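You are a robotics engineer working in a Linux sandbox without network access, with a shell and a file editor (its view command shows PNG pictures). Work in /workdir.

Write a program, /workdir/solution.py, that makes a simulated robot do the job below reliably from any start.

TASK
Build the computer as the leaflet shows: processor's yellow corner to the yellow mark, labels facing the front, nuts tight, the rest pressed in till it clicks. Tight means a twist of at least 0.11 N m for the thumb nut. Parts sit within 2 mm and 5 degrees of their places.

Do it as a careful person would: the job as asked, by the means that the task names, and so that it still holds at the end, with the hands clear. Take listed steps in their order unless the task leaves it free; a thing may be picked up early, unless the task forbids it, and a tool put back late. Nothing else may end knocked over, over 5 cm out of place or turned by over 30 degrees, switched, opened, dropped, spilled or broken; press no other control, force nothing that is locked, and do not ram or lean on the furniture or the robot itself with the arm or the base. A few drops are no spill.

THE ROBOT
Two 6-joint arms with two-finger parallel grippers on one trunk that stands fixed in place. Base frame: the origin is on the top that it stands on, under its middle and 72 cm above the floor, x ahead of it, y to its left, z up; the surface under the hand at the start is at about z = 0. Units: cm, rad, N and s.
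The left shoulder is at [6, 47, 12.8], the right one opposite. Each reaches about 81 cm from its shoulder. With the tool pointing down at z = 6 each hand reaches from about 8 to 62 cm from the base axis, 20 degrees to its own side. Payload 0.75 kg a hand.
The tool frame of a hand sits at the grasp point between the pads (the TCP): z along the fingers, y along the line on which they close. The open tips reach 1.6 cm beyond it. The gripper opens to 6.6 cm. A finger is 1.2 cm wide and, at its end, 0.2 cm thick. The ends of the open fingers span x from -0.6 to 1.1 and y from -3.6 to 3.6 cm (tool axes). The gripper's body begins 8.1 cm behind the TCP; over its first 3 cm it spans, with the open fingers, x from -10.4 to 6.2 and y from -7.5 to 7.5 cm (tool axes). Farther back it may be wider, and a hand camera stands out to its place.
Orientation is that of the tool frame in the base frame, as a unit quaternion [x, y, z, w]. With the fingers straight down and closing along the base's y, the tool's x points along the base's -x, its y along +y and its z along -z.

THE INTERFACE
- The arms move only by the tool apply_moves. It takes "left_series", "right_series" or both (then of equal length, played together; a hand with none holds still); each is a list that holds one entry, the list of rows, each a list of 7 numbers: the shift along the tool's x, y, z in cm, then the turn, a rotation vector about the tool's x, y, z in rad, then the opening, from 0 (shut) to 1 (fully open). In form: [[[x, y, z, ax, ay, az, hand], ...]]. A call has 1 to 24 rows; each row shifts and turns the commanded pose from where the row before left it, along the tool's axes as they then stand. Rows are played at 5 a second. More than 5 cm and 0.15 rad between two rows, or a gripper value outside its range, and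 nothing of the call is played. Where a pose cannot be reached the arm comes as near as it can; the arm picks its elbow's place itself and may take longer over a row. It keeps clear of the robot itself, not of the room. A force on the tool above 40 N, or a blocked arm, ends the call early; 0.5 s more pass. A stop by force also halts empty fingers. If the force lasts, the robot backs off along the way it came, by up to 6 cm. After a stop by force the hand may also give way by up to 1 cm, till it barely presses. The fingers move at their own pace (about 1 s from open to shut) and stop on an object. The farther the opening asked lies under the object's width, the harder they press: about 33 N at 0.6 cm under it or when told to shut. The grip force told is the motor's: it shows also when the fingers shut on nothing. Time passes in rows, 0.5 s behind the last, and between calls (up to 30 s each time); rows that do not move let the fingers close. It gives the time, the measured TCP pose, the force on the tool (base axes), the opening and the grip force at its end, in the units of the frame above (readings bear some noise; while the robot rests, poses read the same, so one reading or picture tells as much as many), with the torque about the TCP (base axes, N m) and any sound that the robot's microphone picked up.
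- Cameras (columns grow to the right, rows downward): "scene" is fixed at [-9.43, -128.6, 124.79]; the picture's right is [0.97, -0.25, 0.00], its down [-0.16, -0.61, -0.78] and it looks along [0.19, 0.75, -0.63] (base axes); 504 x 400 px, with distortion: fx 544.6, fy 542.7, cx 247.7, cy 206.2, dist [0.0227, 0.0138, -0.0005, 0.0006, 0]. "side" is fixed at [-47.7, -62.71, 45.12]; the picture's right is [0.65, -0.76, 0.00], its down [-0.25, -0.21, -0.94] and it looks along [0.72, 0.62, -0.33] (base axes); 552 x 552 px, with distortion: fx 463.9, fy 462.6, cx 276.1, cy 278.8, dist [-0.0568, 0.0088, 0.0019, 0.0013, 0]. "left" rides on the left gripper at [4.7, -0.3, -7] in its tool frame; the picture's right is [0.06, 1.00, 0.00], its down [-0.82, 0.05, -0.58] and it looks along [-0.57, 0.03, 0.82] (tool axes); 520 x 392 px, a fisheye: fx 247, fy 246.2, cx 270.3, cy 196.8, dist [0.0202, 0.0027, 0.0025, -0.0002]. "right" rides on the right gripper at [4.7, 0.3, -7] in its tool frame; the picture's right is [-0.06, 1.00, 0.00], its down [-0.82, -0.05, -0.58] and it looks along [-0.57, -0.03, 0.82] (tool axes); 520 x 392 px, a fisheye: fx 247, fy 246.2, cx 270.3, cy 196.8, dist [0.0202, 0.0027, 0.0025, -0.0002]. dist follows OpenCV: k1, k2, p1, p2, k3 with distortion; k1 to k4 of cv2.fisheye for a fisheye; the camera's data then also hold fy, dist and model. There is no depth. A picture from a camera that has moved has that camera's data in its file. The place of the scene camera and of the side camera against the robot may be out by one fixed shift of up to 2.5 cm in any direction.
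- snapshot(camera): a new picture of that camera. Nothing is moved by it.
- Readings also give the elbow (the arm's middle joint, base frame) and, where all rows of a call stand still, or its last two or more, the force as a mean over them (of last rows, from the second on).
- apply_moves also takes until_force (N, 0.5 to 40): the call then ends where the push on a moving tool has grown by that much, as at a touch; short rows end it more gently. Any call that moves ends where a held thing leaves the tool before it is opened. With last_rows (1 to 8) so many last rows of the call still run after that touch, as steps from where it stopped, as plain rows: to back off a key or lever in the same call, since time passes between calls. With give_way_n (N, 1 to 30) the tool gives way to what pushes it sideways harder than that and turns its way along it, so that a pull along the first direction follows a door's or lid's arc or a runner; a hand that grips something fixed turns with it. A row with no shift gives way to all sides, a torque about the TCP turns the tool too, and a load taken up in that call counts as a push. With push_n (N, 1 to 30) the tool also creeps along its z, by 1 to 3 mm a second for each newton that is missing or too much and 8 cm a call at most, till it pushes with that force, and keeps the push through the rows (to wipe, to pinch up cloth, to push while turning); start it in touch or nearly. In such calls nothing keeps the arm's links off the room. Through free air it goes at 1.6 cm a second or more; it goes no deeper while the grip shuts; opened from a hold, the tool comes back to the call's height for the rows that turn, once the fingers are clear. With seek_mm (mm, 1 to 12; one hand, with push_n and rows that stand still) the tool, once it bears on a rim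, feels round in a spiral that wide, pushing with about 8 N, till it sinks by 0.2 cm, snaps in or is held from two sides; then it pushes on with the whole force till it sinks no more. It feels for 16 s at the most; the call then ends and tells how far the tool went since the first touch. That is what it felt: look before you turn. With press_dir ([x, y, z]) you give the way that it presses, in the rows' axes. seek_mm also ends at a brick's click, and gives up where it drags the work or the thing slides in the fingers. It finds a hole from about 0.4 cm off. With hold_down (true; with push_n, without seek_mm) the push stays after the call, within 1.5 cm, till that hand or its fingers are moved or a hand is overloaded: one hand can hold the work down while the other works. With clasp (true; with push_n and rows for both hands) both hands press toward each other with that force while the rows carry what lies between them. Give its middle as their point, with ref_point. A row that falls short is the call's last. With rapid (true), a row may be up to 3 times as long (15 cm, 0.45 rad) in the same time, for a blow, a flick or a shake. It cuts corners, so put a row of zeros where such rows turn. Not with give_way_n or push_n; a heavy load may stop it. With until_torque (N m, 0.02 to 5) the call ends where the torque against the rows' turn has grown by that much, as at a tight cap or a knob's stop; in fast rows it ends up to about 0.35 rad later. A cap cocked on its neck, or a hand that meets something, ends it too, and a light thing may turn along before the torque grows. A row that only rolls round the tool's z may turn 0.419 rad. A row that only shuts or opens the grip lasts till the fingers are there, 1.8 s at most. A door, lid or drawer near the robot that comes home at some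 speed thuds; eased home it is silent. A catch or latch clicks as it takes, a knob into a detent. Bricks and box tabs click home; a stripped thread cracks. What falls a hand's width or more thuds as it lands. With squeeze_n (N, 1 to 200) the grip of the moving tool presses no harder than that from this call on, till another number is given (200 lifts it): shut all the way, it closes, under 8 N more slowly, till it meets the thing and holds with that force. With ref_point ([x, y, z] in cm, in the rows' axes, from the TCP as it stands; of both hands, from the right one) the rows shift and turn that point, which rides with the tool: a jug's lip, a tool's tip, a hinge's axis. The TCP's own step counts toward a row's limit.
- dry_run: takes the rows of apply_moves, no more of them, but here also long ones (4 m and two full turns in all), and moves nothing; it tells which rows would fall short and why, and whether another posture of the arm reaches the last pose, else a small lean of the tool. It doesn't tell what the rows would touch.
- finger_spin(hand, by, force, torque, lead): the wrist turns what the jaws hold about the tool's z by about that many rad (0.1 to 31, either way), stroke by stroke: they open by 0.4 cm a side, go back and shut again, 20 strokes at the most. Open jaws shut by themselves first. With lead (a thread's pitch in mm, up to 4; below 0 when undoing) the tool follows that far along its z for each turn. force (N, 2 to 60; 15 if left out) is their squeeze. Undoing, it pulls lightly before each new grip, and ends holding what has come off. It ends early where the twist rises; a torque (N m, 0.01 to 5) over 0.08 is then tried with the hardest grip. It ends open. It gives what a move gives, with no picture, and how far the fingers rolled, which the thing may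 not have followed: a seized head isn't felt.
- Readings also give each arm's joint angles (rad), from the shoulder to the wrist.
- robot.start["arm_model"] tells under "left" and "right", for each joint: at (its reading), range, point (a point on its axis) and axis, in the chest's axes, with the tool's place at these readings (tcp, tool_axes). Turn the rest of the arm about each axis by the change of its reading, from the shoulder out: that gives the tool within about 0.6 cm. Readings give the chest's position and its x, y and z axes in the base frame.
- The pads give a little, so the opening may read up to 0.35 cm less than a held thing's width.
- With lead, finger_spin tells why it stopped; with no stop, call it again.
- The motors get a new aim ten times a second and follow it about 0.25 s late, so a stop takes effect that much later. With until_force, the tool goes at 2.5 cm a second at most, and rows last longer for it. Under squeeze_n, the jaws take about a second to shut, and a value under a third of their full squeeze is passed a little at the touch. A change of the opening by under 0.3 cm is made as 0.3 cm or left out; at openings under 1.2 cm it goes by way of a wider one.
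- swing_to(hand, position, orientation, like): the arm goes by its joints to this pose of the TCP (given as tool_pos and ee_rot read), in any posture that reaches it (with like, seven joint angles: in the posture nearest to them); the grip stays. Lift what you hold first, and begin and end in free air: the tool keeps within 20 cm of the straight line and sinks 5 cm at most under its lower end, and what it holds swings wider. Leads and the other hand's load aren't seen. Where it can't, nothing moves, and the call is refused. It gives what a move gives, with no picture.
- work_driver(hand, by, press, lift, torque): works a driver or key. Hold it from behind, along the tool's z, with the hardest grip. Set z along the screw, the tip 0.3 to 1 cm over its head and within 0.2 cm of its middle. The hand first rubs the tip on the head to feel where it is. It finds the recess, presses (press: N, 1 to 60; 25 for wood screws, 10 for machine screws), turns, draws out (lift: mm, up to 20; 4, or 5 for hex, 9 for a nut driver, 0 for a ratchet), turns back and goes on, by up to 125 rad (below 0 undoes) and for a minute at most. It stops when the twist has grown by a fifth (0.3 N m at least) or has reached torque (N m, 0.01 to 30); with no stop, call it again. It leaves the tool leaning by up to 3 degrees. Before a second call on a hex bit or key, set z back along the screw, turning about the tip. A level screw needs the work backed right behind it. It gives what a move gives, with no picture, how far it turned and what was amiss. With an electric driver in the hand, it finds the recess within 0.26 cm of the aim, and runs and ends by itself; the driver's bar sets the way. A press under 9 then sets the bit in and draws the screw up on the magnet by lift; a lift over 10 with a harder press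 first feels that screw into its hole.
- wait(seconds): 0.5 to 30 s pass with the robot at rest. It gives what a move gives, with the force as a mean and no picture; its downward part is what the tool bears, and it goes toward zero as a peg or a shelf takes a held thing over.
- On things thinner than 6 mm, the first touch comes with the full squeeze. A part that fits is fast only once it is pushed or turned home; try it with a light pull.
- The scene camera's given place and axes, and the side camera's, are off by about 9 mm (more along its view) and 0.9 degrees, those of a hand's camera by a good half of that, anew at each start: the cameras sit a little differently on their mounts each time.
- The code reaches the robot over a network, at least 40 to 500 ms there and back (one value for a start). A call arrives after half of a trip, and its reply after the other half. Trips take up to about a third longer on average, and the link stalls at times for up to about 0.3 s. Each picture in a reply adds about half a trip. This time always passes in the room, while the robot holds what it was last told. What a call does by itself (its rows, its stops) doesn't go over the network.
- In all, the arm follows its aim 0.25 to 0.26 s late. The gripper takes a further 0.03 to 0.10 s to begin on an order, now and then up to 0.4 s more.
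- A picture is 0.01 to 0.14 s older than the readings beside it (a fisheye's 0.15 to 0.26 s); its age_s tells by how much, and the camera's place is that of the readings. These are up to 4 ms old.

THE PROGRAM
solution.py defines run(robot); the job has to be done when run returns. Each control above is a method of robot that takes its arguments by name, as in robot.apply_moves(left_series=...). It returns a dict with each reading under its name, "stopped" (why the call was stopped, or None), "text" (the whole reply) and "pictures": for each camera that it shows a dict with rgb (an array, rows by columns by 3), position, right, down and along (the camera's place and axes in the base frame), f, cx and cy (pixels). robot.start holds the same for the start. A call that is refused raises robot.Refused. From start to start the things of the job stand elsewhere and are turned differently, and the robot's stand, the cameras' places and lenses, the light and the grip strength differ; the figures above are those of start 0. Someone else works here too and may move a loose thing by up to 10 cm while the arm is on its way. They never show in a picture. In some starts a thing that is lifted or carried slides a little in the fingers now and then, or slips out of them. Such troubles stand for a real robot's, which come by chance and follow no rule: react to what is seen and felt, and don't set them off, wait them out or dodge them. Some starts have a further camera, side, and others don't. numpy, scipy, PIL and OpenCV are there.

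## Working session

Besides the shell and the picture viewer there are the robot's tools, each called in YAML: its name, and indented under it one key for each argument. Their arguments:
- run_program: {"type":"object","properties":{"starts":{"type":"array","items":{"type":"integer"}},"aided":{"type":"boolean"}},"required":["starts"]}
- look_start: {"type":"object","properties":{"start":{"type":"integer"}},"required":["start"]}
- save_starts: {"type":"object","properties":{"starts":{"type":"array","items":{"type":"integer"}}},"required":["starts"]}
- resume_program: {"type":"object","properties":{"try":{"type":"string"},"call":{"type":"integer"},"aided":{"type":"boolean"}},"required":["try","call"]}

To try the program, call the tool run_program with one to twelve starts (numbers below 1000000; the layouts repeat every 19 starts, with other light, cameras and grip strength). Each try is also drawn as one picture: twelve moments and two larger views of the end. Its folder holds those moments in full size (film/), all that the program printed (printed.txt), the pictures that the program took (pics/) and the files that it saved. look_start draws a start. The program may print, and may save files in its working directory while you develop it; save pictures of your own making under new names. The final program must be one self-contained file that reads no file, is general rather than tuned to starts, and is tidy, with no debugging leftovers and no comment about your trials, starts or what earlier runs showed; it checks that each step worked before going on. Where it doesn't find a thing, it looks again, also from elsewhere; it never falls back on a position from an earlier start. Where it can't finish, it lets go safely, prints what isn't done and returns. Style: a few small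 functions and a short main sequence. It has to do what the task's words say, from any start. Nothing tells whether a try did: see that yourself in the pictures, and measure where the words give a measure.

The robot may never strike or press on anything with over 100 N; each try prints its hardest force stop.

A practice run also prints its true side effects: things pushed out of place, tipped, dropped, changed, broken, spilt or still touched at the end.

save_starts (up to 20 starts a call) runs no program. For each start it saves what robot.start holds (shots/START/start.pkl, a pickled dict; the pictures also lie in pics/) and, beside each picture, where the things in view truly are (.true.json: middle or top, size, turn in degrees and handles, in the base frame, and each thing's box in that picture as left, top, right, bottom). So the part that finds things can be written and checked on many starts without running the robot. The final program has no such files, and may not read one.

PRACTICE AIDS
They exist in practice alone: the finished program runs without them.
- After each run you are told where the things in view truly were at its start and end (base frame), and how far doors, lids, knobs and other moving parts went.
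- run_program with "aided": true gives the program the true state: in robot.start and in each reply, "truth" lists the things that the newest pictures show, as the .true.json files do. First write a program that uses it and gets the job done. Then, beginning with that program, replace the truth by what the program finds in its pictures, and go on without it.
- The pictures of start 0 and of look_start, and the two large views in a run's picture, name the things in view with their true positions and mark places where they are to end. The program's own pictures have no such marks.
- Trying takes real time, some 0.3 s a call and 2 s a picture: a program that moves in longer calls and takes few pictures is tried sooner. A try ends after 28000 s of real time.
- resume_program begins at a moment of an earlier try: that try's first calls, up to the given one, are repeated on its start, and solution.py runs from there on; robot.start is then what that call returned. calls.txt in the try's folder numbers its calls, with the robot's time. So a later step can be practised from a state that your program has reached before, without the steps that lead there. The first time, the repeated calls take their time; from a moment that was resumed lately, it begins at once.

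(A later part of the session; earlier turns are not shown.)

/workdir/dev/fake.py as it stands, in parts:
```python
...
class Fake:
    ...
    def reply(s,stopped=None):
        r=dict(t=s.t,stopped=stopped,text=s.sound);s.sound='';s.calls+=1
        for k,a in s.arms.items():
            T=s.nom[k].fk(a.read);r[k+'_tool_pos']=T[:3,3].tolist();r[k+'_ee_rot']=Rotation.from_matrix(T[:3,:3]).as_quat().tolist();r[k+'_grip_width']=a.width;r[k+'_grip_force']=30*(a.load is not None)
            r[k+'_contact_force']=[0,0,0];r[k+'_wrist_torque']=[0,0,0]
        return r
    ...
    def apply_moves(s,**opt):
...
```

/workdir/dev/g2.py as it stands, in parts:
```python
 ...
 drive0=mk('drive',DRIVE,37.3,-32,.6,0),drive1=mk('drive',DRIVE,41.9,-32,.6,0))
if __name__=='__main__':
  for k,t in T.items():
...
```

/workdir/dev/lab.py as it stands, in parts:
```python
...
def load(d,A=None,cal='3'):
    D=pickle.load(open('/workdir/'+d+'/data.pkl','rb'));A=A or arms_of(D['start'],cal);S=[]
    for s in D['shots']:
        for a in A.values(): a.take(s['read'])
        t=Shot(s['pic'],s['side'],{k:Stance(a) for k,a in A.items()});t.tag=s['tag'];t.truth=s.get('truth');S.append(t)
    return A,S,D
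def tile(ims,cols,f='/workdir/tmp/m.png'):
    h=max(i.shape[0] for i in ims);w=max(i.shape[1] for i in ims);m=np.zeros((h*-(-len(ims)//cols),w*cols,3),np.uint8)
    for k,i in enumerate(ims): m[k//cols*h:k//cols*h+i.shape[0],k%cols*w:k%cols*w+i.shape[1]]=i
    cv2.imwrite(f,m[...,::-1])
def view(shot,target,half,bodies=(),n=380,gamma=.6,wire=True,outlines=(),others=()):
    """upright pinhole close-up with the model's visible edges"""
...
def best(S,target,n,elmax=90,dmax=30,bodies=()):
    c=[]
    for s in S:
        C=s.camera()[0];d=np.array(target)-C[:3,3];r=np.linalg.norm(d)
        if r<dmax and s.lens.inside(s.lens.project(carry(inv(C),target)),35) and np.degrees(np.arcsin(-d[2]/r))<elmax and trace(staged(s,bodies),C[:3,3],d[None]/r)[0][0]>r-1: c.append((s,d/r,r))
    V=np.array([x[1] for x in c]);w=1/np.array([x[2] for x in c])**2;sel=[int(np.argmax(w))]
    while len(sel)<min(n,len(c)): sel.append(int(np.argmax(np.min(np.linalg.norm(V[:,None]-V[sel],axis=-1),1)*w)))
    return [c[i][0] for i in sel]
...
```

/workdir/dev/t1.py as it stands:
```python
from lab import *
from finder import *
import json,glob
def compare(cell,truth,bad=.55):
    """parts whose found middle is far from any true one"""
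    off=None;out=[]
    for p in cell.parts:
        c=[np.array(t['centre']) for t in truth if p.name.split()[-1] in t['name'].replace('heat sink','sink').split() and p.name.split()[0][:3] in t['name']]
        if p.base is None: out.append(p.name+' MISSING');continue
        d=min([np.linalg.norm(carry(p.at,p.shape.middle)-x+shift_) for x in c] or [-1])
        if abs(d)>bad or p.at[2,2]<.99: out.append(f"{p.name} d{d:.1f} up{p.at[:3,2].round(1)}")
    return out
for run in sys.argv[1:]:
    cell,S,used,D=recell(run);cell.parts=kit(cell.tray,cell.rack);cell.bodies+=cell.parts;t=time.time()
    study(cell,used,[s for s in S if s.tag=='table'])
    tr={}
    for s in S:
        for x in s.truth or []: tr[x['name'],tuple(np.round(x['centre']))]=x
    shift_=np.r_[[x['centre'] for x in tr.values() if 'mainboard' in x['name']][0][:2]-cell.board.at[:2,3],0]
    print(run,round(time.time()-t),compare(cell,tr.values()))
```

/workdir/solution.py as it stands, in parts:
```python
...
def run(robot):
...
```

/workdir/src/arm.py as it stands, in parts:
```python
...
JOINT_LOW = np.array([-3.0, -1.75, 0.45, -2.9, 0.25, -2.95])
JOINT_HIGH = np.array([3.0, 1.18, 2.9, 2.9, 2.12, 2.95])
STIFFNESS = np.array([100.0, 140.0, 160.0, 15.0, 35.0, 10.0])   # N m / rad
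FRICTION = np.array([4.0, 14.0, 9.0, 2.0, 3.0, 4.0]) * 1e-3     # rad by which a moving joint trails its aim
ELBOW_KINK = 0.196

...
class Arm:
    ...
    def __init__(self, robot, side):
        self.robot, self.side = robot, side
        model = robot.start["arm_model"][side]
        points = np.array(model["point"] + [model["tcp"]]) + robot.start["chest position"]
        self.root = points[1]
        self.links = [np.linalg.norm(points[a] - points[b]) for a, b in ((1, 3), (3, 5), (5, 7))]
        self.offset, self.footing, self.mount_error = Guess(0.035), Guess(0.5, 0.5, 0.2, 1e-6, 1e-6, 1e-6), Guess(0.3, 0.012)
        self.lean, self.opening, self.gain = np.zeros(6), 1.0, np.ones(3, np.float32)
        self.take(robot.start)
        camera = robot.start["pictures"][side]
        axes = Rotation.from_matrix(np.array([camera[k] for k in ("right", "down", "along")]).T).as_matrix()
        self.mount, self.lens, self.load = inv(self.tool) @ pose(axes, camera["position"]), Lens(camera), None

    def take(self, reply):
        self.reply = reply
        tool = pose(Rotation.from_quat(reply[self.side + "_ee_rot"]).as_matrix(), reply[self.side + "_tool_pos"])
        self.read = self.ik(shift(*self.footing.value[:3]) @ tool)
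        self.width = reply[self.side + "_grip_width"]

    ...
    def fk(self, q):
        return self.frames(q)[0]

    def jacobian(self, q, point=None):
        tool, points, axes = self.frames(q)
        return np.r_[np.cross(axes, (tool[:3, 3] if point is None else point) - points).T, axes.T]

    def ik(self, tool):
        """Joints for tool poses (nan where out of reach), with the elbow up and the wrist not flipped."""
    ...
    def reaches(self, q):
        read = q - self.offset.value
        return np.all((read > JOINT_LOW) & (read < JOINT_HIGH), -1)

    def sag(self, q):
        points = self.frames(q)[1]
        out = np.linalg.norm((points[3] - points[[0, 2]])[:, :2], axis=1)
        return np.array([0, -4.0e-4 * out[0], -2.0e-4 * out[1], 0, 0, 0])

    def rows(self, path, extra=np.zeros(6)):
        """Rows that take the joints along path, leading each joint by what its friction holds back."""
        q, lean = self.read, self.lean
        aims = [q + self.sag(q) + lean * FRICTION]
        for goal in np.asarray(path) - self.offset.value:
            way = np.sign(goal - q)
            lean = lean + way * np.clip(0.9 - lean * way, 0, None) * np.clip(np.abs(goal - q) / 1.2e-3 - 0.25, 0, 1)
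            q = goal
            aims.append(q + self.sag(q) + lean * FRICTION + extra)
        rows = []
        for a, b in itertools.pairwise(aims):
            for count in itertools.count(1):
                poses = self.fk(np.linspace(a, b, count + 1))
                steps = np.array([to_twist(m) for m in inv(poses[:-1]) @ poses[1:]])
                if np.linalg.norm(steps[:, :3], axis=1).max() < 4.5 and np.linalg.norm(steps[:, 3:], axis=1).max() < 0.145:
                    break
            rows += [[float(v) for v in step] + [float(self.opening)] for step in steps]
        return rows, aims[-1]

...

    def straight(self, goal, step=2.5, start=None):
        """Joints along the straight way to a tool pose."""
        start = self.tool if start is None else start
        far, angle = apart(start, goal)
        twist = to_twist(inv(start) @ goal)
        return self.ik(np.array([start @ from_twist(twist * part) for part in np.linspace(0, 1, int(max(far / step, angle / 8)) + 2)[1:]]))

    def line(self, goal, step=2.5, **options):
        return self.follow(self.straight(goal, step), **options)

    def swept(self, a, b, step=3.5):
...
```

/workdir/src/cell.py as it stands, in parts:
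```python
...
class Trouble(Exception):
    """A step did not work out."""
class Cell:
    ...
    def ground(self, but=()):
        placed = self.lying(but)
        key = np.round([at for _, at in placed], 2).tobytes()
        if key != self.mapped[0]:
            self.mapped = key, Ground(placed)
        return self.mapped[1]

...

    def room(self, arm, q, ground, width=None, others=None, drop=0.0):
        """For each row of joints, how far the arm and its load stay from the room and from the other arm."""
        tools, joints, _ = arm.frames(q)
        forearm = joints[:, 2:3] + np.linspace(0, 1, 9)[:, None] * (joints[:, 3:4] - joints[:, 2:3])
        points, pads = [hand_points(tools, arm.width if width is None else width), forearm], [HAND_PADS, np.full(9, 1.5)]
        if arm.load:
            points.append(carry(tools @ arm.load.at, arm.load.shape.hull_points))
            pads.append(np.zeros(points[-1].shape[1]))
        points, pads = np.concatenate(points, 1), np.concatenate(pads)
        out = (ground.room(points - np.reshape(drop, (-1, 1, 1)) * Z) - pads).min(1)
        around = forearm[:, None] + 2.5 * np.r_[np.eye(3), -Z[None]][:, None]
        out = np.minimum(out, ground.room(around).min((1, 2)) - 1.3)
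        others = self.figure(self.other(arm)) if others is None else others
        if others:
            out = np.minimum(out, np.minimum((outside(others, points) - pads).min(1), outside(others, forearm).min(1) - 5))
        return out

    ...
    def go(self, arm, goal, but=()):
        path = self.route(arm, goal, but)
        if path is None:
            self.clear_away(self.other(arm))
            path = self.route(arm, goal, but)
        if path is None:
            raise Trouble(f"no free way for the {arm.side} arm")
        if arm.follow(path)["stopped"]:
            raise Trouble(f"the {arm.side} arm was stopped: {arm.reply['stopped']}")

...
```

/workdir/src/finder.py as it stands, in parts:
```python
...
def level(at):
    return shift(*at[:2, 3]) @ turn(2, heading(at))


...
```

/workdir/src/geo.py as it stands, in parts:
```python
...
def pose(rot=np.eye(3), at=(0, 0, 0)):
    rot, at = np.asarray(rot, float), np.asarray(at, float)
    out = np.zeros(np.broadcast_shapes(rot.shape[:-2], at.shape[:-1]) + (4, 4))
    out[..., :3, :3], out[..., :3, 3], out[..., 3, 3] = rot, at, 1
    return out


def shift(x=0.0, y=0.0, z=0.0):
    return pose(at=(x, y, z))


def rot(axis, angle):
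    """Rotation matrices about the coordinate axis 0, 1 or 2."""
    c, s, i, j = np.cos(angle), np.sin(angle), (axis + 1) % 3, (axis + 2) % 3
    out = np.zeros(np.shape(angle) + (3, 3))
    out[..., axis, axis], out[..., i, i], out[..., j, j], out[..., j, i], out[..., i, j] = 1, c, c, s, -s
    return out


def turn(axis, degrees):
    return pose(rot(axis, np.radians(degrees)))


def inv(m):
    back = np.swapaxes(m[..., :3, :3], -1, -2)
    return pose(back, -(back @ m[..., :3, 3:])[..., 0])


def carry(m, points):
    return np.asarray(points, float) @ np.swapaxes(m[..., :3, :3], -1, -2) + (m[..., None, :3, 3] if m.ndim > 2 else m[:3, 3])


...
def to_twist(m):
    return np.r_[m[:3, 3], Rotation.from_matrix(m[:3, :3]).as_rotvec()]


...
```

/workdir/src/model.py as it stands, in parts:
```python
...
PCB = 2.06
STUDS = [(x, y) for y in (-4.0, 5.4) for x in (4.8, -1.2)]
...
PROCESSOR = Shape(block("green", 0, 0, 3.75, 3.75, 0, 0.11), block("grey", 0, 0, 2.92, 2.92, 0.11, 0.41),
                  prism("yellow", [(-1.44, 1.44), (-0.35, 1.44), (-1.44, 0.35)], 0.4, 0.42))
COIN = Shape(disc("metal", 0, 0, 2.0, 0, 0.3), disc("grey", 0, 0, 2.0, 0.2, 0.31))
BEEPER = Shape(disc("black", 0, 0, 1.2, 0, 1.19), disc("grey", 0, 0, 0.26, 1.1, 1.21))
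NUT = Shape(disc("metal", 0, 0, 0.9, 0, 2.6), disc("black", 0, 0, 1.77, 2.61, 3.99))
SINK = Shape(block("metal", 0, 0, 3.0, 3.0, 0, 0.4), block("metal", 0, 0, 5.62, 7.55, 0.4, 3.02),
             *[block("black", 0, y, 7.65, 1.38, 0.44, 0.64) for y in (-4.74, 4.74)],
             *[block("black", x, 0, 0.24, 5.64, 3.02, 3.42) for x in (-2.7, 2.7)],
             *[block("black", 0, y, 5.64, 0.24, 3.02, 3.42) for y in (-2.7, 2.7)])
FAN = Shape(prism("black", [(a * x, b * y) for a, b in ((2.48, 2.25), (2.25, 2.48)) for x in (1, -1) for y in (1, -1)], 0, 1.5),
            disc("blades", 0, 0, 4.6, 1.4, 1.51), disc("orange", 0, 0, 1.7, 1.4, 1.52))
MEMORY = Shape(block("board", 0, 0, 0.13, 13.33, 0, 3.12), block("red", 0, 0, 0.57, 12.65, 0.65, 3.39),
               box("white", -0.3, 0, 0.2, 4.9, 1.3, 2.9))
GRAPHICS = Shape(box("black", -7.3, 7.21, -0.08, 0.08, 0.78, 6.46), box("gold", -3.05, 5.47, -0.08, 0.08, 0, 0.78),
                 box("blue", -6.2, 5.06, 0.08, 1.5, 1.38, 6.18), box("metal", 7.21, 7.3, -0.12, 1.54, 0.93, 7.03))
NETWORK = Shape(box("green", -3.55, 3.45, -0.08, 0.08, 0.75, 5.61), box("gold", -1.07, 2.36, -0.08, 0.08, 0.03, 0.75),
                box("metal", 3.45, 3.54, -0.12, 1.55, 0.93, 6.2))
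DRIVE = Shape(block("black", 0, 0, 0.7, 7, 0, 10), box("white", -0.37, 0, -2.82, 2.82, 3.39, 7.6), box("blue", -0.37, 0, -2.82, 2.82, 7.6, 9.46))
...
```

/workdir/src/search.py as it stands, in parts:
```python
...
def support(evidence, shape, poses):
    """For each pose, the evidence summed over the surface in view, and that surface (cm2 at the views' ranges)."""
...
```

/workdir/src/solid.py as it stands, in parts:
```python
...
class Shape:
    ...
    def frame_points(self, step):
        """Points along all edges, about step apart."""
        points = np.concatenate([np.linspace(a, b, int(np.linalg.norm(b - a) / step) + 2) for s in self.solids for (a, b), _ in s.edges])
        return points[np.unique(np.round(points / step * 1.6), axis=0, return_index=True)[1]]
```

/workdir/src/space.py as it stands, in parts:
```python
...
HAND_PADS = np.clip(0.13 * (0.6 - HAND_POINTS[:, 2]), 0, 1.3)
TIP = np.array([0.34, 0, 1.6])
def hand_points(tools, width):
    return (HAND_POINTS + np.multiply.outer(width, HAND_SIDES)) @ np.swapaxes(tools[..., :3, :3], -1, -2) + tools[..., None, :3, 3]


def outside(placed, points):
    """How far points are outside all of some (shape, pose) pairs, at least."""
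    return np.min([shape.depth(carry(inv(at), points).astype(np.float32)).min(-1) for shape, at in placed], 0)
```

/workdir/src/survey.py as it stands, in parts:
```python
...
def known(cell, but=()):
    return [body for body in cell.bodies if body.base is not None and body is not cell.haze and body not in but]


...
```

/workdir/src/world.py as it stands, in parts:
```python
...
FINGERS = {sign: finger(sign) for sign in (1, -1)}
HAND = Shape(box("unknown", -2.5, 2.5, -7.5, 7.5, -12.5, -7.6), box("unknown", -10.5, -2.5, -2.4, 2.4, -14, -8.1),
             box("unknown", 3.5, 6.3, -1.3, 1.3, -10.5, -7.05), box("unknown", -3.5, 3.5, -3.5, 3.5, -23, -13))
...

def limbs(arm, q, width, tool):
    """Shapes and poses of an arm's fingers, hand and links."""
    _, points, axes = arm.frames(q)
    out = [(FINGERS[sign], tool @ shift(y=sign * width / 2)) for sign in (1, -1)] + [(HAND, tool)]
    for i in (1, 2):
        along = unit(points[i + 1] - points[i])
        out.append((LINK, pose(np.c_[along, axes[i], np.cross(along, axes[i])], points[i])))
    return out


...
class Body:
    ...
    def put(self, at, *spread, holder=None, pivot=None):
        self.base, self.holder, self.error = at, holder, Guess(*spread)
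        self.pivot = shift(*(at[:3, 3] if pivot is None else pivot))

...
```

run_program:
  starts: [0,16,17,5]
  aided: true

```text
start 0: the program ran to its end; ended at 188 s after 88 calls; force stops 0; side effects: none; picture: runs/011_start0/film.png
truly, at the start (base frame, cm): processor middle [23.2, -18.5, 1.5], turned -13.0 degrees; heat sink middle [45.1, -31.8, 1.8], turned -60.0 degrees; thumb nut middle [29.3, -16.8, 2.6], turned -93.0 degrees; thumb nut middle [29.2, -20.3, 2.6], turned -93.0 degrees; thumb nut middle [29.0, -23.8, 2.6], turned -93.0 degrees; thumb nut middle [28.8, -27.3, 2.6], turned -93.0 degrees; cooling fan middle [9.3, -20.4, 0.8], turned -150.0 degrees; memory stick middle [27.7, 35.3, 2.3], turned 0.0 degrees; memory stick middle [27.7, 30.8, 2.3], turned 0.0 degrees; graphics card middle [27.8, 45.5, 4.1], turned -90.0 degrees; network card middle [24.3, 41.4, 1.7], turned 160.0 degrees; disk drive middle [32.6, -31.5, 5.6], turned -93.0 degrees; disk drive middle [37.2, -31.7, 5.6], turned -93.0 degrees; coin cell middle [22.9, -23.3, 1.5], turned -93.0 degrees; beeper middle [14.6, -30.2, 0.6], turned 24.0 degrees; mainboard frame middle [28.8, 4.0, 2.5], turned -90.0 degrees
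truly, at the end (base frame, cm): processor middle [23.2, -18.5, 1.5], turned -13.0 degrees; heat sink middle [45.1, -31.8, 1.8], turned -60.0 degrees; thumb nut middle [29.3, -16.8, 2.6], turned -93.0 degrees; thumb nut middle [29.2, -20.3, 2.6], turned -93.0 degrees; thumb nut middle [29.0, -23.8, 2.6], turned -93.0 degrees; thumb nut middle [28.8, -27.3, 2.6], turned -93.0 degrees; cooling fan middle [9.3, -20.4, 0.8], turned -150.0 degrees; memory stick middle [27.7, 35.3, 2.3], turned 0.0 degrees; memory stick middle [27.7, 30.8, 2.3], turned 0.0 degrees; graphics card middle [27.8, 45.5, 4.1], turned -90.0 degrees; network card middle [24.3, 41.4, 1.7], turned 160.0 degrees; disk drive middle [32.6, -31.5, 5.6], turned -93.0 degrees; disk drive middle [37.2, -31.7, 5.6], turned -93.0 degrees; coin cell middle [22.9, -23.3, 1.5], turned -93.0 degrees; beeper middle [14.6, -30.2, 0.6], turned 24.0 degrees; card holder middle [27.7, 38.1, 1.3], turned -90.0 degrees

start 16: the program ran to its end; ended at 196 s after 86 calls; force stops 0; side effects: none; picture: runs/011_start16/film.png
truly, at the start (base frame, cm): processor middle [23.0, -18.1, 1.5], turned -11.0 degrees; heat sink middle [15.2, -31.6, 1.8], turned -13.0 degrees; thumb nut middle [29.0, -16.2, 2.6], turned -91.0 degrees; thumb nut middle [29.0, -19.7, 2.6], turned -91.0 degrees; thumb nut middle [28.9, -23.2, 2.6], turned -91.0 degrees; thumb nut middle [28.3, -30.7, 1.5], turned -79.0 degrees; cooling fan middle [53.3, -32.8, 0.8], turned 180.0 degrees; memory stick middle [29.6, 34.5, 2.3], turned -23.0 degrees; memory stick middle [27.8, 30.4, 2.3], turned -23.0 degrees; graphics card middle [33.5, 43.8, 4.1], turned -113.0 degrees; network card middle [38.8, 29.2, 1.0],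 turned 24.0 degrees; disk drive middle [32.7, -30.8, 5.6], turned -91.0 degrees; disk drive middle [37.3, -30.9, 5.6], turned -91.0 degrees; coin cell middle [22.8, -22.9, 1.5], turned -91.0 degrees; beeper middle [44.9, -28.7, 0.6], turned 168.0 degrees; mainboard frame middle [33.8, 4.0, 2.5], turned -90.0 degrees
truly, at the end (base frame, cm): processor middle [23.0, -18.1, 1.5], turned -11.0 degrees; heat sink middle [15.2, -31.6, 1.8], turned -13.0 degrees; thumb nut middle [29.0, -16.2, 2.6], turned -91.0 degrees; thumb nut middle [29.0, -19.7, 2.6], turned -91.0 degrees; thumb nut middle [28.9, -23.2, 2.6], turned -91.0 degrees; thumb nut middle [28.3, -30.7, 1.5], turned -79.0 degrees; cooling fan middle [53.3, -32.8, 0.8], turned 180.0 degrees; memory stick middle [29.6, 34.5, 2.3], turned -23.0 degrees; memory stick middle [27.8, 30.4, 2.3], turned -23.0 degrees; graphics card middle [33.5, 43.8, 4.1], turned -113.0 degrees; network card middle [38.8, 29.2, 1.0], turned 24.0 degrees; disk drive middle [32.7, -30.8, 5.6], turned -91.0 degrees; disk drive middle [37.3, -30.9, 5.6], turned -91.0 degrees; coin cell middle [22.8, -22.9, 1.5], turned -91.0 degrees; beeper middle [44.9, -28.7, 0.6], turned 168.0 degrees; card holder middle [30.7, 37.1, 1.3], turned -113.0 degrees

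start 17: the program ran to its end; ended at 189 s after 84 calls; force stops 0; side effects: none; picture: runs/011_start17/film.png
truly, at the start (base frame, cm): processor middle [29.8, -18.5, 1.5], turned -13.0 degrees; heat sink middle [43.3, -21.8, 2.3], turned -90.0 degrees; thumb nut middle [34.8, -15.2, 1.5], turned 28.0 degrees; thumb nut middle [35.7, -20.3, 2.6], turned -93.0 degrees; thumb nut middle [35.5, -23.8, 2.6], turned -93.0 degrees; thumb nut middle [34.4, -30.0, 1.5], turned 102.0 degrees; cooling fan middle [38.3, -44.2, 0.8], turned 85.0 degrees; memory stick middle [31.0, 34.6, 2.3], turned 34.0 degrees; memory stick middle [33.5, 31.0, 2.3], turned 34.0 degrees; graphics card middle [25.3, 43.0, 4.1], turned -56.0 degrees; network card middle [34.5, 41.4, 2.3], turned 125.0 degrees; disk drive middle [39.0, -31.6, 5.6], turned -93.0 degrees; disk drive middle [43.6, -31.8, 5.6], turned -93.0 degrees; coin cell middle [29.4, -23.3, 1.5], turned -93.0 degrees; beeper middle [19.1, -23.3, 0.6], turned -117.0 degrees; mainboard frame middle [33.8, 4.0, 2.5], turned -90.0 degrees
truly, at the end (base frame, cm): processor middle [29.8, -18.5, 1.5], turned -13.0 degrees; heat sink middle [43.3, -21.8, 2.3], turned -90.0 degrees; thumb nut middle [34.8, -15.2, 1.5], turned 28.0 degrees; thumb nut middle [35.7, -20.3, 2.6], turned -93.0 degrees; thumb nut middle [35.5, -23.8, 2.6], turned -93.0 degrees; thumb nut middle [34.4, -30.0, 1.5], turned 102.0 degrees; cooling fan middle [38.3, -44.2, 0.8], turned 85.0 degrees; memory stick middle [31.0, 34.6, 2.3], turned 34.0 degrees; memory stick middle [33.5, 31.0, 2.3], turned 34.0 degrees; graphics card middle [25.3, 43.0, 4.1], turned -56.0 degrees; network card middle [34.5, 41.4, 2.3],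 turned 125.0 degrees; disk drive middle [39.0, -31.6, 5.6], turned -93.0 degrees; disk drive middle [43.6, -31.8, 5.6], turned -93.0 degrees; coin cell middle [29.4, -23.3, 1.5], turned -93.0 degrees; beeper middle [19.1, -23.3, 0.6], turned -117.0 degrees; mainboard frame middle [33.8, 4.0, 2.5], turned -90.0 degrees

start 5: the program ran to its end; ended at 217 s after 87 calls; force stops 0; side effects: none; picture: runs/011_start5/film.png
truly, at the start (base frame, cm): processor middle [27.3, -19.5, 1.5], turned -10.0 degrees; heat sink middle [54.2, -30.0, 1.7], turned 116.0 degrees; thumb nut middle [33.9, -16.3, 1.5], turned -114.0 degrees; thumb nut middle [33.3, -21.0, 2.6], turned -90.0 degrees; thumb nut middle [33.3, -24.5, 2.6], turned -90.0 degrees; thumb nut middle [33.3, -28.0, 2.6], turned -90.0 degrees; cooling fan middle [6.8, -22.0, 0.8], turned -74.0 degrees; memory stick middle [36.5, 33.9, 2.3], turned -5.0 degrees; memory stick middle [36.2, 29.4, 2.3], turned -5.0 degrees; graphics card middle [37.3, 44.0, 4.1], turned -95.0 degrees; network card middle [48.5, 41.7, 0.8], turned 44.0 degrees; disk drive middle [37.3, -32.0, 5.6], turned -90.0 degrees; disk drive middle [41.9, -32.0, 5.6], turned -90.0 degrees; coin cell middle [27.2, -24.3, 1.5], turned -90.0 degrees; beeper middle [17.1, 3.7, 0.6], turned -113.0 degrees; mainboard frame middle [33.8, 4.0, 2.5], turned -90.0 degrees
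truly, at the end (base frame, cm): processor middle [27.3, -19.5, 1.5], turned -10.0 degrees; heat sink middle [54.2, -30.0, 1.7], turned 116.0 degrees; thumb nut middle [33.9, -16.3, 1.5], turned -114.0 degrees; thumb nut middle [33.3, -21.0, 2.6], turned -90.0 degrees; thumb nut middle [33.3, -24.5, 2.6], turned -90.0 degrees; thumb nut middle [33.3, -28.0, 2.6], turned -90.0 degrees; cooling fan middle [6.8, -22.0, 0.8], turned -74.0 degrees; memory stick middle [36.5, 33.9, 2.3], turned -5.0 degrees; memory stick middle [36.2, 29.4, 2.3], turned -5.0 degrees; graphics card middle [37.3, 44.0, 4.1], turned -95.0 degrees; network card middle [48.5, 41.7, 0.8], turned 44.0 degrees; disk drive middle [37.3, -32.0, 5.6], turned -90.0 degrees; disk drive middle [41.9, -32.0, 5.6], turned -90.0 degrees; coin cell middle [27.2, -24.3, 1.5], turned -90.0 degrees; beeper middle [17.1, 3.7, 0.6], turned -113.0 degrees; mainboard frame middle [33.8, 4.0, 2.5], turned -90.0 degrees
```

```bash
cd /workdir/dev; cat >> t1.py <<'E'
    pickle.dump([(b.name,b.at) for b in known(cell)],open('/workdir/tmp/lay%s.pkl'%run.split('start')[1],'wb'))
    ims=globals().get('ims',[])
    for p in cell.parts:
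        if p.name in('network card','heat sink') and p.base is not None:
            c=carry(p.at,p.shape.middle);ims+=[view(s,c,7,cell.bodies[1:],250) for s in best(S,c,3 if 'card' in p.name else 2,dmax=45,bodies=[])]
tile(ims,5)
E
python t1.py runs/011_start0 runs/011_start16 runs/011_start17 runs/011_start5
```

```text
runs/011_start0 23 ['beeper d0.2 up[-0.9 -0.4  0. ]', 'network card d0.2 up[0.3 0.9 0. ]']
runs/011_start16 28 ['beeper d0.5 up[ 0.1 -0.  -1. ]', 'heat sink d0.6 up[-0.  0.  1.]', 'thumb nut d0.6 up[-0.3  1.  -0.1]', 'thumb nut d0.2 up[ 0.1 -0.1  1. ]', 'thumb nut d0.2 up[ 0.1 -0.2  1. ]', 'fan d0.6 up[0. 0. 1.]', 'memory stick d0.6 up[-0. -0.  1.]', 'network card d0.5 up[ 0.9 -0.2 -0.3]', 'graphics card d0.7 up[0. 0. 1.]', 'drive d0.6 up[ 0. -0.  1.]']
runs/011_start17 27 ['beeper d0.3 up[-0.3 -0.9 -0. ]', 'coin cell d0.2 up[-0.2 -0.   1. ]', 'thumb nut d0.2 up[ 0.2 -1.   0. ]', 'thumb nut d0.1 up[-0.9 -0.5 -0. ]', 'network card d0.3 up[ 0.6 -0.4  0.6]']
runs/011_start5 26 ['beeper d0.2 up[ 0.8  0.5 -0. ]', 'thumb nut d0.2 up[-0.9  0.4 -0. ]', 'network card d0.3 up[ 0.7 -0.7  0. ]']/workdir/src/finder.py:35: RuntimeWarning: invalid value encountered in divide
  found.append((np.divide(*support(views, full, at[None]))[0], level(at)))
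```

View /workdir/tmp/m.png

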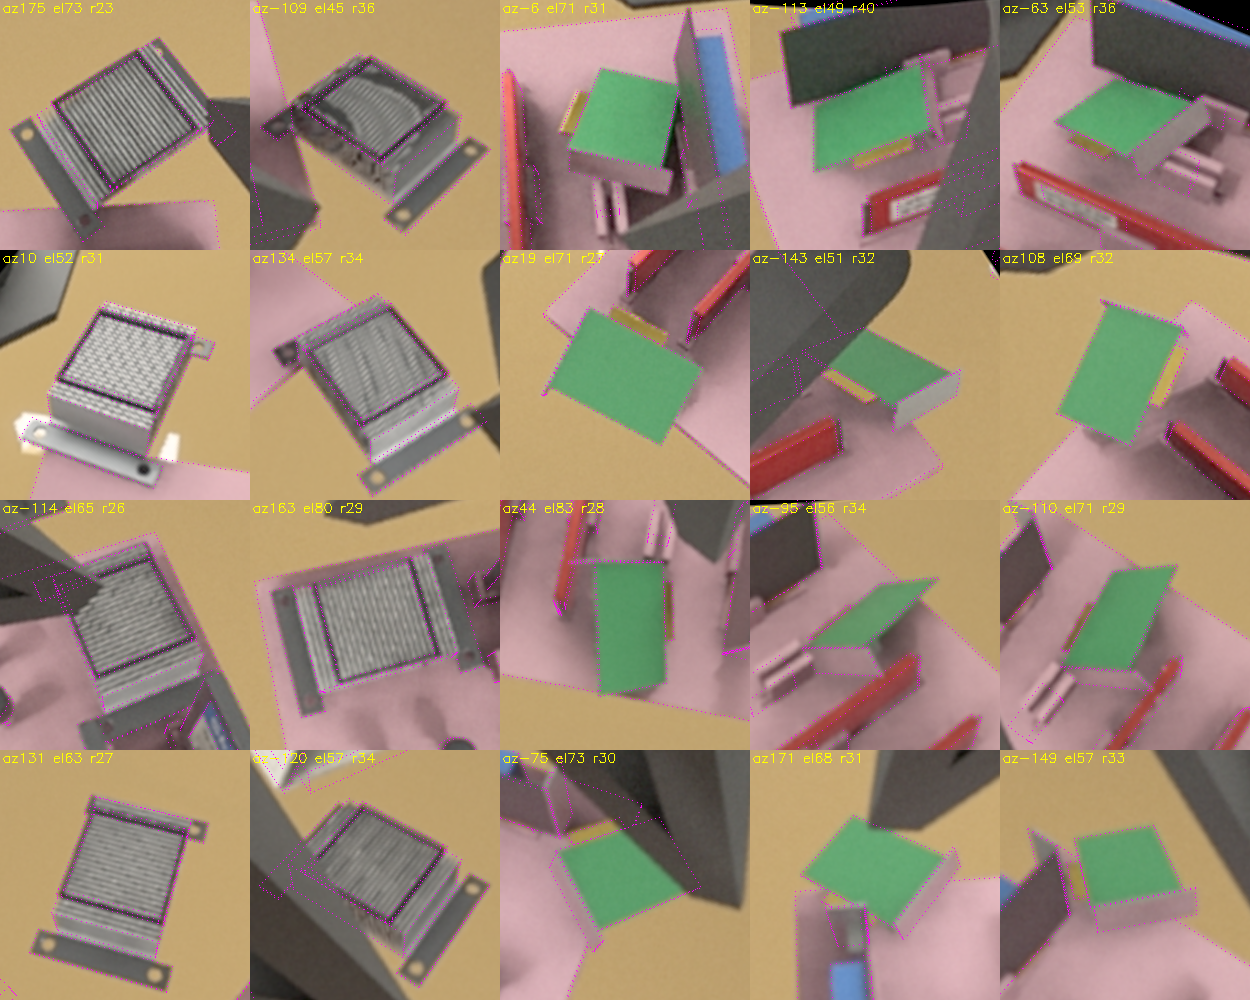

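```bash
cd /workdir
python - <<'E'
s=open('src/arm.py').read()
a=s.index("    def rows(");b=s.index("    def straight(")
s=s[:a]+'''    def rows(self, aims):
        rows = []
        for a, b in itertools.pairwise(aims):
            for count in itertools.count(1):
                poses = self.fk(np.linspace(a, b, count + 1))
                steps = np.array([to_twist(m) for m in inv(poses[:-1]) @ poses[1:]])
                if np.linalg.norm(steps[:, :3], axis=1).max() < 4.5 and np.linalg.norm(steps[:, 3:], axis=1).max() < 0.145:
                    break
            rows += [[float(v) for v in step] + [float(self.opening)] for step in steps]
        return rows

    def play(self, rows):
        self.heard = ""
        for i in range(0, len(rows), 24):
            self.take(self.robot.apply_moves(**{self.side + "_series": [rows[i:i + 24]]}))
            self.heard += self.reply["text"]
            if self.reply["stopped"]:
                self.aim = self.read
                return False
        return True

    def follow(self, path, push=None):
        """Takes the joints along path, leading each by what gravity and friction hold back.

        Where the tool may touch something, push is the force (N) that it is to exert.
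        """
        q, lean, aims = self.read, self.lean, [self.aim]
        extra = 0 if push is None else self.jacobian(path[-1])[:3].T @ push / 100 / STIFFNESS
        for goal in np.asarray(path) - self.offset.value:
            way = np.sign(goal - q)
            lean = lean + way * np.clip(0.9 - lean * way, 0, None) * np.clip(np.abs(goal - q) / 1.2e-3 - 0.25, 0, 1)
            q = goal
            aims.append(q + self.sag(q) + self.bias + lean * FRICTION + extra)
        self.aim = aims[-1]
        played = self.play(self.rows(aims))
        lag = self.aim - self.read - self.sag(self.read) - self.bias - extra
        self.lean = np.clip(lag / FRICTION, -1, 1)
        if played and push is None:
            self.bias = self.bias + lag - self.lean * FRICTION
        return played

    def grip(self, width):
        self.opening = min(width / FULL_WIDTH, 1.0)
        self.play([[0.0] * 6 + [float(self.opening)]] * 2)

'''+s[b:]
s=s.replace('''    def line(self, goal, step=2.5, **options):
        return self.follow(self.straight(goal, step), **options)
''','''    def line(self, goal, step=2.5, push=None):
        return self.follow(self.straight(goal, step), push)
''')
s=s.replace("ELBOW_KINK = 0.196","ELBOW_KINK, FULL_WIDTH = 0.196, 6.6")
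s=s.replace('''        self.take(robot.start)
''','''        self.take(robot.start)
        self.aim, self.bias, self.trim = self.read + self.sag(self.read), np.zeros(6), np.eye(4)
''')
open('src/arm.py','w').write(s)
s=open('src/cell.py').read()
s=s.replace('if arm.follow(path)["stopped"]:','if not arm.follow(path):')
open('src/cell.py','w').write(s)
s=open('src/finder.py').read()
s=s.replace("found.append((np.divide(*support(views, full, at[None]))[0], level(at)))","total, area = support(views, full, at[None])\n        found.append((total[0] / (area[0] + 50), level(at)))")
open('src/finder.py','w').write(s)
E
cat > src/parts.py <<'E'
from cell import *


# ---------------------------------------------------------------- the parts and the ways to hold them

ROUND = pose(rot(2, np.radians(np.arange(0, 360, 15))))
SQUARE, TWOFOLD, KEYED = ROUND[::6], ROUND[::12], ROUND[:1]
SWIVELS = np.concatenate([pose(rot(1, np.radians(np.arange(0, 360, 10)))) @ flip for flip in TWOFOLD])


class Kind:
    """A sort of part.

    alike: the turns under which it is the same. entry: how far above its seat it meets its socket.
    presser: the point and the spread (along x or y) of two fingertips that press it home.
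    grips: the point between the pads, the closing axis, the width, how far the tips pass that point, and a cost.
    """

    def __init__(self, name, shape, alike, entry, presser, *grips):
        self.name, self.shape, self.alike, self.entry, self.presser, self.grips = name, shape, alike, entry, presser, grips

    @functools.cached_property
    def grasps(self):
        """Tool poses in the part's frame, with their widths and costs."""
        out, points = [], self.shape.frame_points(0.5)
        for spot, axis, width, depth, cost in self.grips:
            tools = pose(np.roll(np.eye(3), axis - 1, 0), spot) @ SWIVELS @ shift(*(depth * Z - TIP))
            free = outside(hand_shapes(np.eye(4), width + 0.2), carry(inv(tools), points)).min(1) > 0
            out += [(tool, width, cost) for tool in tools[free]]
        return [np.array(column) for column in zip(*out)]


KINDS = {kind.name: kind for kind in (
    Kind("beeper", BEEPER, ROUND, 0.45, ((0, 0, 1.2), 0, 0), ((0, 0, 0.85), 0, 1.2, 0.3, 0)),
    Kind("coin cell", COIN, ROUND, 0.3, ((0, 0, 0.31), 0, 0.8), ((0, 0, 0.15), 0, 2.0, 0.15, 0)),
    Kind("processor", PROCESSOR, KEYED, 0.2, ((0, 0, 0.41), 0, 1.5), ((0, 0, 0.06), 0, 3.75, 0.15, 0), ((0, 0, 0.06), 1, 3.75, 0.15, 2)),
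    Kind("heat sink", SINK, TWOFOLD, 1.1, None, ((0, 0, 2.2), 0, 5.62, 0.8, 0)),
    Kind("thumb nut", NUT, ROUND, 0.85, None, ((0, 0, 3.3), 0, 1.77, 0.5, 0)),
    Kind("fan", FAN, SQUARE, 0.4, ((0, 0, 1.5), 0, 0.6), ((0, 0, 0.95), 0, 4.96, 0.4, 0)),
    Kind("memory stick", MEMORY, KEYED, 1.4, ((0, 0, 3.39), 1, 5),
         *[((0, y, 2.6), 0, 0.57, 0.9, abs(y)) for y in (0, -4, 4)], *[((0, y, 1.7), 2, 3.39, 0.2, 3) for y in (-2, 2)]),
    Kind("network card", NETWORK, KEYED, 0.8, ((0.65, 0, 5.61), 0, 2.5),
         *[((x, 0, z), 1, 0.16, 0.8, cost) for x, z, cost in ((0.65, 4.7, 0), (-1, 4.7, 1.5), (-2.6, 4.7, 3), (-2.6, 3.2, 3), (-2.6, 1.7, 3))],
         *[((x, 0, 2.82), 2, 5.58, 0.4, 2) for x in (1.5, -0.2)], ((-2.3, 0, 3.18), 2, 4.86, 0.3, 3),
         *[((3.5, 0.95, z), 0, 0.09, 0.5, 2) for z in (3.5, 5.4)]),
    Kind("graphics card", GRAPHICS, KEYED, 0.8, ((1.2, 0, 6.46), 0, 5),
         *[((x, 0.71, 5.2), 1, 1.58, 1.0, abs(x - 0.6)) for x in (0.6, -4.5)], ((-0.5, 0.8, 3.78), 2, 4.8, 0.3, 3)),
    Kind("drive", DRIVE, KEYED, 2.8, ((0, 0, 10), 1, 4), *[((0, y, z), 0, 0.7, 1.1, abs(y)) for y, z in ((0, 8.7), (-2.3, 5), (2.3, 5))]))}


class Part(Body):
    """A part, its seat on the board, and where a holder offers it."""

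    def __init__(self, name, seat, mat=None, home=None):
        super().__init__(name, KINDS[name].shape)
        self.kind, self.seat, self.mat, self.home, self.done = KINDS[name], shift(*seat), mat, home, False


def kit(tray, rack):
    """All parts in the leaflet's order."""
    return [Part("beeper", (-8.0, 9.73, PCB)),
            Part("coin cell", (-6.59, 12.74, PCB + 0.1), tray, shift(-7.6, 1.7, 1.3)),
            Part("processor", (1.8, 0.7, PCB + 0.35), tray, shift(-7.5, 6.5, 1.3) @ turn(2, 80)),
            Part("heat sink", (1.8, 0.7, PCB + 0.72)),
            *[Part("thumb nut", (*STUDS[i], PCB + 1.36), tray, shift(-1.5, y, 0.6)) for i, y in ((0, -2), (3, 1.5), (1, 5), (2, 8.5))],
            Part("fan", (1.8, 0.7, PCB + 3.74)),
            *[Part("memory stick", (x, 1.11, PCB + 0.1), rack, shift(0, y, 0.6) @ turn(2, 90)) for x, y in ((-5.6, -7.25), (-7.8, -2.75))],
            Part("network card", (5.78, 13.74, PCB + 0.3), rack, shift(0, 1.75, 0.6)),
            Part("graphics card", (2.0, 9.84, PCB + 0.3), rack, shift(0, 6.7, 0.6)),
            *[Part("drive", (x, -11.0, PCB - 1.0), tray, shift(home, -6, 0.6)) for x, home in ((4, 7.1), (-4, 2.5))]]
E
python - <<'E'
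s=open('/workdir/src/world.py').read()
s=s.replace('''def limbs(''','''def hand_shapes(tool, width):
    return [(FINGERS[sign], tool @ shift(y=sign * width / 2)) for sign in (1, -1)] + [(HAND, tool)]


def limbs(''').replace("    out = [(FINGERS[sign], tool @ shift(y=sign * width / 2)) for sign in (1, -1)] + [(HAND, tool)]\n    for i in (1, 2):","    out = hand_shapes(tool, width)\n    for i in (1, 2):")
open('/workdir/src/world.py','w').write(s)
s=open('/workdir/src/cell.py').read()
s=s.replace("def room(self, arm, q, ground, width=None, others=None, drop=0.0):","def room(self, arm, q, ground, width=None, others=None, drop=0.0, loaded=True):").replace("        if arm.load:\n            points.append","        if arm.load and loaded:\n            points.append")
open('/workdir/src/cell.py','w').write(s)
E
cat > src/plan.py <<'E'
from finder import *


# ---------------------------------------------------------------- choosing grasps

GAPS = (0.8, 0.45, 0.2)


def strain(arm, q):
    """A cost for postures near the arm's limits."""
    read = q - arm.offset.value
    margin = np.minimum(read - JOINT_LOW, JOINT_HIGH - read)
    cost = ((1 - margin / (0.3, 0.15, 0.5, 0.5, 0.2, 0.3)).clip(0) ** 2).sum(-1) * 3 + 0.15 * read[..., 3] ** 2
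    return np.where(arm.reaches(q), cost, np.inf)


def access(cell, arm, tools, widths, ground, lift):
    """For tool poses at which fingers close or open: a cost, and how far (a side) they can be open."""
    q = arm.ik(tools)
    cost = np.max([strain(arm, q), strain(arm, arm.ik(shift(z=lift) @ tools)), strain(arm, arm.ik(tools @ shift(z=-3)))], 0)
    cost, gap = cost + np.where(tools[:, 2, 2] < 0.1, 6 * (1 + tools[:, 2, 2]), np.inf), np.zeros(len(tools))
    tried = np.flatnonzero(np.isfinite(cost))
    if len(tried):
        rooms = [np.minimum(*(cell.room(arm, at, ground, np.minimum(widths[tried] + 2 * g, FULL_WIDTH), [], loaded=False)
                              for at in (q[tried], arm.ik(tools[tried] @ shift(z=-2))))) for g in GAPS]
        rooms = np.minimum.accumulate(rooms[::-1])[::-1]
        costs = np.where(rooms > -0.3, 6 * (0.3 - rooms).clip(0), np.inf) + np.array([[0], [0.4], [1.5]])
        cost[tried], gap[tried] = cost[tried] + costs.min(0), np.take(GAPS, costs.argmin(0))
    return cost, gap


class Options:
    """How well an arm can use each grasp of a part at a pose, and under which of its like turns."""

    def __init__(self, cell, arm, part, at, lift):
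        tools, widths, _ = part.kind.grasps
        poses = at @ part.kind.alike
        cost, gap = (a.reshape(len(poses), -1) for a in access(
            cell, arm, (poses[:, None] @ tools).reshape(-1, 4, 4), np.tile(widths, len(poses)), cell.ground([part]), lift))
        self.at, self.cost, self.gap = poses[cost.argmin(0)], cost.min(0), gap[cost.argmin(0), np.arange(len(tools))]


def companions(kind, one):
    """A cost for each grasp as the second hand's, while a hand holds by the given one."""
    tools, widths, costs = kind.grasps
    clear = (outside(hand_shapes(tools[one], widths[one] + 1.2), hand_points(tools, widths + 1.2)) - 0.6 * HAND_PADS).min(1)
    back = (outside(hand_shapes(np.eye(4), widths.max()), carry(inv(tools) @ tools[one], HAND.frame_points(3.2))) - 0.8).min(1)
    return np.where((clear > 0.15) & (back > 0), 2 * (1.2 - clear).clip(0) + tools[:, :3, 2] @ tools[one, :3, 2] + 1, np.inf)


def meeting(cell, part, giver, held, taken):
    """A pose of the part in which two hands can hold it by the given grasps; None if there is none."""
    taker, n = cell.other(giver), 3000
    poses = pose(Rotation.random(n, random_state=RANDOM).as_matrix(), RANDOM.uniform((14, -8, 13), (34, 8, 24), (n, 3))) @ shift(*-part.shape.middle)
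    joints = {arm: np.array([arm.ik(poses @ grasp @ shift(z=back)) for back in (0, -5)]) for arm, grasp in ((giver, held), (taker, taken))}
    cost = sum(strain(arm, q).max(0) for arm, q in joints.items()) + 0.1 * poses[:, 2, 3]
    for i in np.argsort(cost)[:40]:
        if np.isfinite(cost[i]) and all(cell.room(arm, q[:, i], cell.ground([part]), 4.0, [], 2.0, False).min() > 1 for arm, q in joints.items()):
            return poses[i]
    return None


def chains(cell, part, first, last):
    """Sequences of (arm, grasp number) from the first costs to the last ones, with their costs."""
    costs = part.kind.grasps[2]
    mates = functools.cache(lambda one: companions(part.kind, one))
    cheapest = lambda cost: [i for i in np.argsort(cost)[:8] if np.isfinite(cost[i])]
    for arm in cell.arms:
        total = first[arm] + last[arm] + 2 * costs
        yield from ((total[i], [(arm, i)]) for i in cheapest(total))
    if min(np.min(first[arm] + last[arm] + 2 * costs) for arm in cell.arms) < 10 or part.shape.high.max() < 3:
        return
    for arm in cell.arms:
        other = cell.other(arm)
        for i in cheapest(first[arm] + costs):
            total = first[arm][i] + costs[i] + mates(i) + last[other] + 2 * costs + 6
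            yield from ((total[j], [(arm, i), (other, j)]) for j in cheapest(total)[:2])
            for k in cheapest(last[arm] + 2 * costs)[:3]:
                total = first[arm][i] + costs[i] + mates(i) + 0.3 * costs + mates(k) + last[arm][k] + 2 * costs[k] + 11
                yield from ((total[j], [(arm, i), (other, j), (arm, k)]) for j in cheapest(total)[:1])


def plan(cell, part, goal):
    """The cheapest workable sequence of grasps that takes a part from where it lies to the goal."""
    picks = {arm: Options(cell, arm, part, part.at, 4) for arm in cell.arms}
    places = {arm: Options(cell, arm, part, goal, part.kind.entry + 2) for arm in cell.arms}
    tools = part.kind.grasps[0]
    for cost, chain in sorted(chains(cell, part, *({arm: o[arm].cost for arm in o} for o in (picks, places))), key=lambda c: c[0])[:25]:
        if all(meeting(cell, part, giver, tools[i], tools[j]) is not None for (giver, i), (_, j) in itertools.pairwise(chain)):
            return cost, chain, picks[chain[0][0]], places[chain[-1][0]]
    raise Trouble(f"no way to hold the {part.name}")
E
cat > dev/t4.py <<'E'
from fake import *
from plan import *
def layout(n):
    r=Fake(n%19);cell=Cell(r);cell.parts=kit(cell.tray,cell.rack);cell.bodies+=cell.parts
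    L=pickle.load(open(f'/workdir/tmp/lay{n}.pkl','rb'))
    for b in cell.bodies:
        k=[i for i,(name,at) in enumerate(L) if name==b.name]
        if k: b.put(L.pop(k[0])[1],.3,.05)
    b=cell.parts[0];b.put(shift(*carry(b.at,BEEPER.middle)[:2]),.3,.05)
    return r,cell
if __name__=='__main__':
  for n in map(int,sys.argv[1:]):
    r,cell=layout(n);out=[]
    for p in cell.parts:
        t=time.time();goal=cell.board.at@p.seat
        try:
            cost,chain,pi,pl=plan(cell,p,goal);G=p.kind.grasps[0];i,k=chain[0][1],chain[-1][1];tilt=lambda m:round(np.degrees(np.arccos(-m[2,2].clip(-1,1))))
            out.append(f"{p.name[:5]} {cost:.1f} {''.join(a.side[0] for a,_ in chain)} {tilt(pi.at[i]@G[i])}/{tilt(pl.at[k]@G[k])} g{pi.gap[i]}/{pl.gap[k]}"+(f" {time.time()-t:.0f}s" if time.time()-t>3 else ''))
        except Trouble as e: out.append(p.name+' NONE')
        p.put(goal,.1)
    print(n,' | '.join(out))
E
cd dev; python t1.py runs/010_start11 runs/010_start14 >/dev/null; python t4.py 0 5 11 14 16 17
```

```text
0 beepe 3.0 r 20/20 g0.8/0.8 | coin  7.0 r 17/20 g0.8/0.8 | proce 3.1 r 10/10 g0.8/0.8 | heat  0.9 r 23/20 g0.8/0.8 | thumb 0.1 r 6/10 g0.8/0.8 | thumb 0.6 r 16/20 g0.8/0.8 | thumb 0.0 r 7/0 g0.8/0.8 | thumb 1.2 r 17/20 g0.8/0.8 | fan 0.9 r 10/10 g0.8/0.8 | memor 3.2 l 1/0 g0.8/0.8 | memor 5.0 l 1/0 g0.8/0.45 | netwo 18.6 lrl 48/0 g0.8/0.8 | graph 0.0 l 2/0 g0.8/0.8 | drive 0.0 r 1/0 g0.8/0.8 | drive 0.0 r 1/0 g0.8/0.8
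5 beepe 0.2 l 0/0 g0.8/0.8 | coin cell NONE | proce 3.2 r 9/10 g0.8/0.8 | heat  0.6 r 10/10 g0.8/0.8 | thumb 0.2 r 11/10 g0.8/0.8 | thumb 0.9 r 19/20 g0.8/0.8 | thumb 0.0 r 7/0 g0.8/0.8 | thumb 7.5 r 44/50 g0.45/0.8 | fan 1.5 r 9/10 g0.8/0.8 | memor 8.0 l 2/0 g0.8/0.8 | memor 8.8 l 3/0 g0.8/0.45 | netwo 14.9 lrl 23/0 g0.8/0.8 | graph 0.0 l 2/0 g0.8/0.8 | drive 0.0 r 0/0 g0.8/0.8 | drive 0.0 r 0/0 g0.8/0.8
11 beepe 4.3 r 30/30 g0.8/0.8 | coin  6.1 r 39/40 g0.8/0.8 | proce 3.2 r 10/10 g0.8/0.8 | heat  1.8 r 33/30 g0.8/0.8 | thumb 0.3 r 13/10 g0.8/0.8 | thumb 0.8 r 12/20 g0.8/0.8 | thumb 0.1 r 9/0 g0.8/0.8 | thumb 3.5 r 48/40 g0.8/0.8 | fan 2.4 l 10/10 g0.8/0.8 | memor 3.4 l 0/0 g0.8/0.8 | memor 5.2 l 2/0 g0.8/0.45 | netwo 11.9 l 32/0 g0.2/0.8 | graph 0.0 l 2/0 g0.8/0.8 | drive 0.0 r 1/0 g0.8/0.8 | drive 0.0 r 0/0 g0.8/0.8
14 beepe 0.2 l 0/0 g0.8/0.8 | coin  6.1 r 38/40 g0.8/0.8 | proce 3.3 r 9/10 g0.8/0.8 | heat  0.7 r 20/20 g0.8/0.8 | thumb 0.1 r 4/10 g0.8/0.8 | thumb 0.8 r 9/20 g0.8/0.8 | thumb 0.1 r 3/10 g0.8/0.8 | thumb 7.8 r 48/50 g0.8/0.8 | fan 1.8 r 10/10 g0.8/0.8 | memor 8.0 l 3/0 g0.8/0.8 | memor 5.2 l 2/0 g0.8/0.45 | netwo 0.0 l 1/0 g0.8/0.8 | graph 0.2 l 2/0 g0.8/0.8 | drive 0.0 r 1/0 g0.8/0.8 | drive 0.0 r 0/0 g0.8/0.8
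16 beepe 3.6 r 20/20 g0.8/0.8 | coin  12.4 l 35/30 g0.8/0.2 | proce 3.4 r 9/10 g0.8/0.8 | heat  0.9 r 18/20 g0.8/0.8 | thumb 7.1 r 36/60 g0.45/0.8 | thumb 1.0 r 13/20 g0.8/0.8 | thumb 0.1 r 3/10 g0.8/0.8 | thumb 1.2 r 17/30 g0.8/0.8 | fan 2.0 r 10/10 g0.8/0.8 | memor 3.6 l 1/0 g0.8/0.8 | memor 9.7 l 3/0 g0.8/0.45 | netwo 14.6 lrl 17/0 g0.8/0.8 | graph 0.0 l 2/0 g0.8/0.8 | drive 0.0 r 0/0 g0.8/0.8 | drive 0.0 r 0/0 g0.8/0.8
17 beepe 3.4 r 20/20 g0.8/0.8 | coin  4.5 r 20/30 g0.8/0.8 | proce 3.3 r 10/10 g0.8/0.8 | heat  0.7 r 11/10 g0.8/0.8 | thumb 9.1 r 33/60 g0.2/0.8 | thumb 0.9 r 15/20 g0.8/0.8 | thumb 0.0 r 5/0 g0.8/0.8 | thumb 5.4 r 52/40 g0.8/0.8 | fan 1.7 r 10/10 g0.8/0.8 | memor 8.0 l 1/0 g0.8/0.8 | memor 9.7 l 5/0 g0.8/0.45 | netwo 2.2 l 49/10 g0.8/0.8 | graph 0.1 l 1/0 g0.8/0.8 | drive 0.0 r 0/0 g0.8/0.8 | drive 0.0 r 1/0 g0.8/0.8
```

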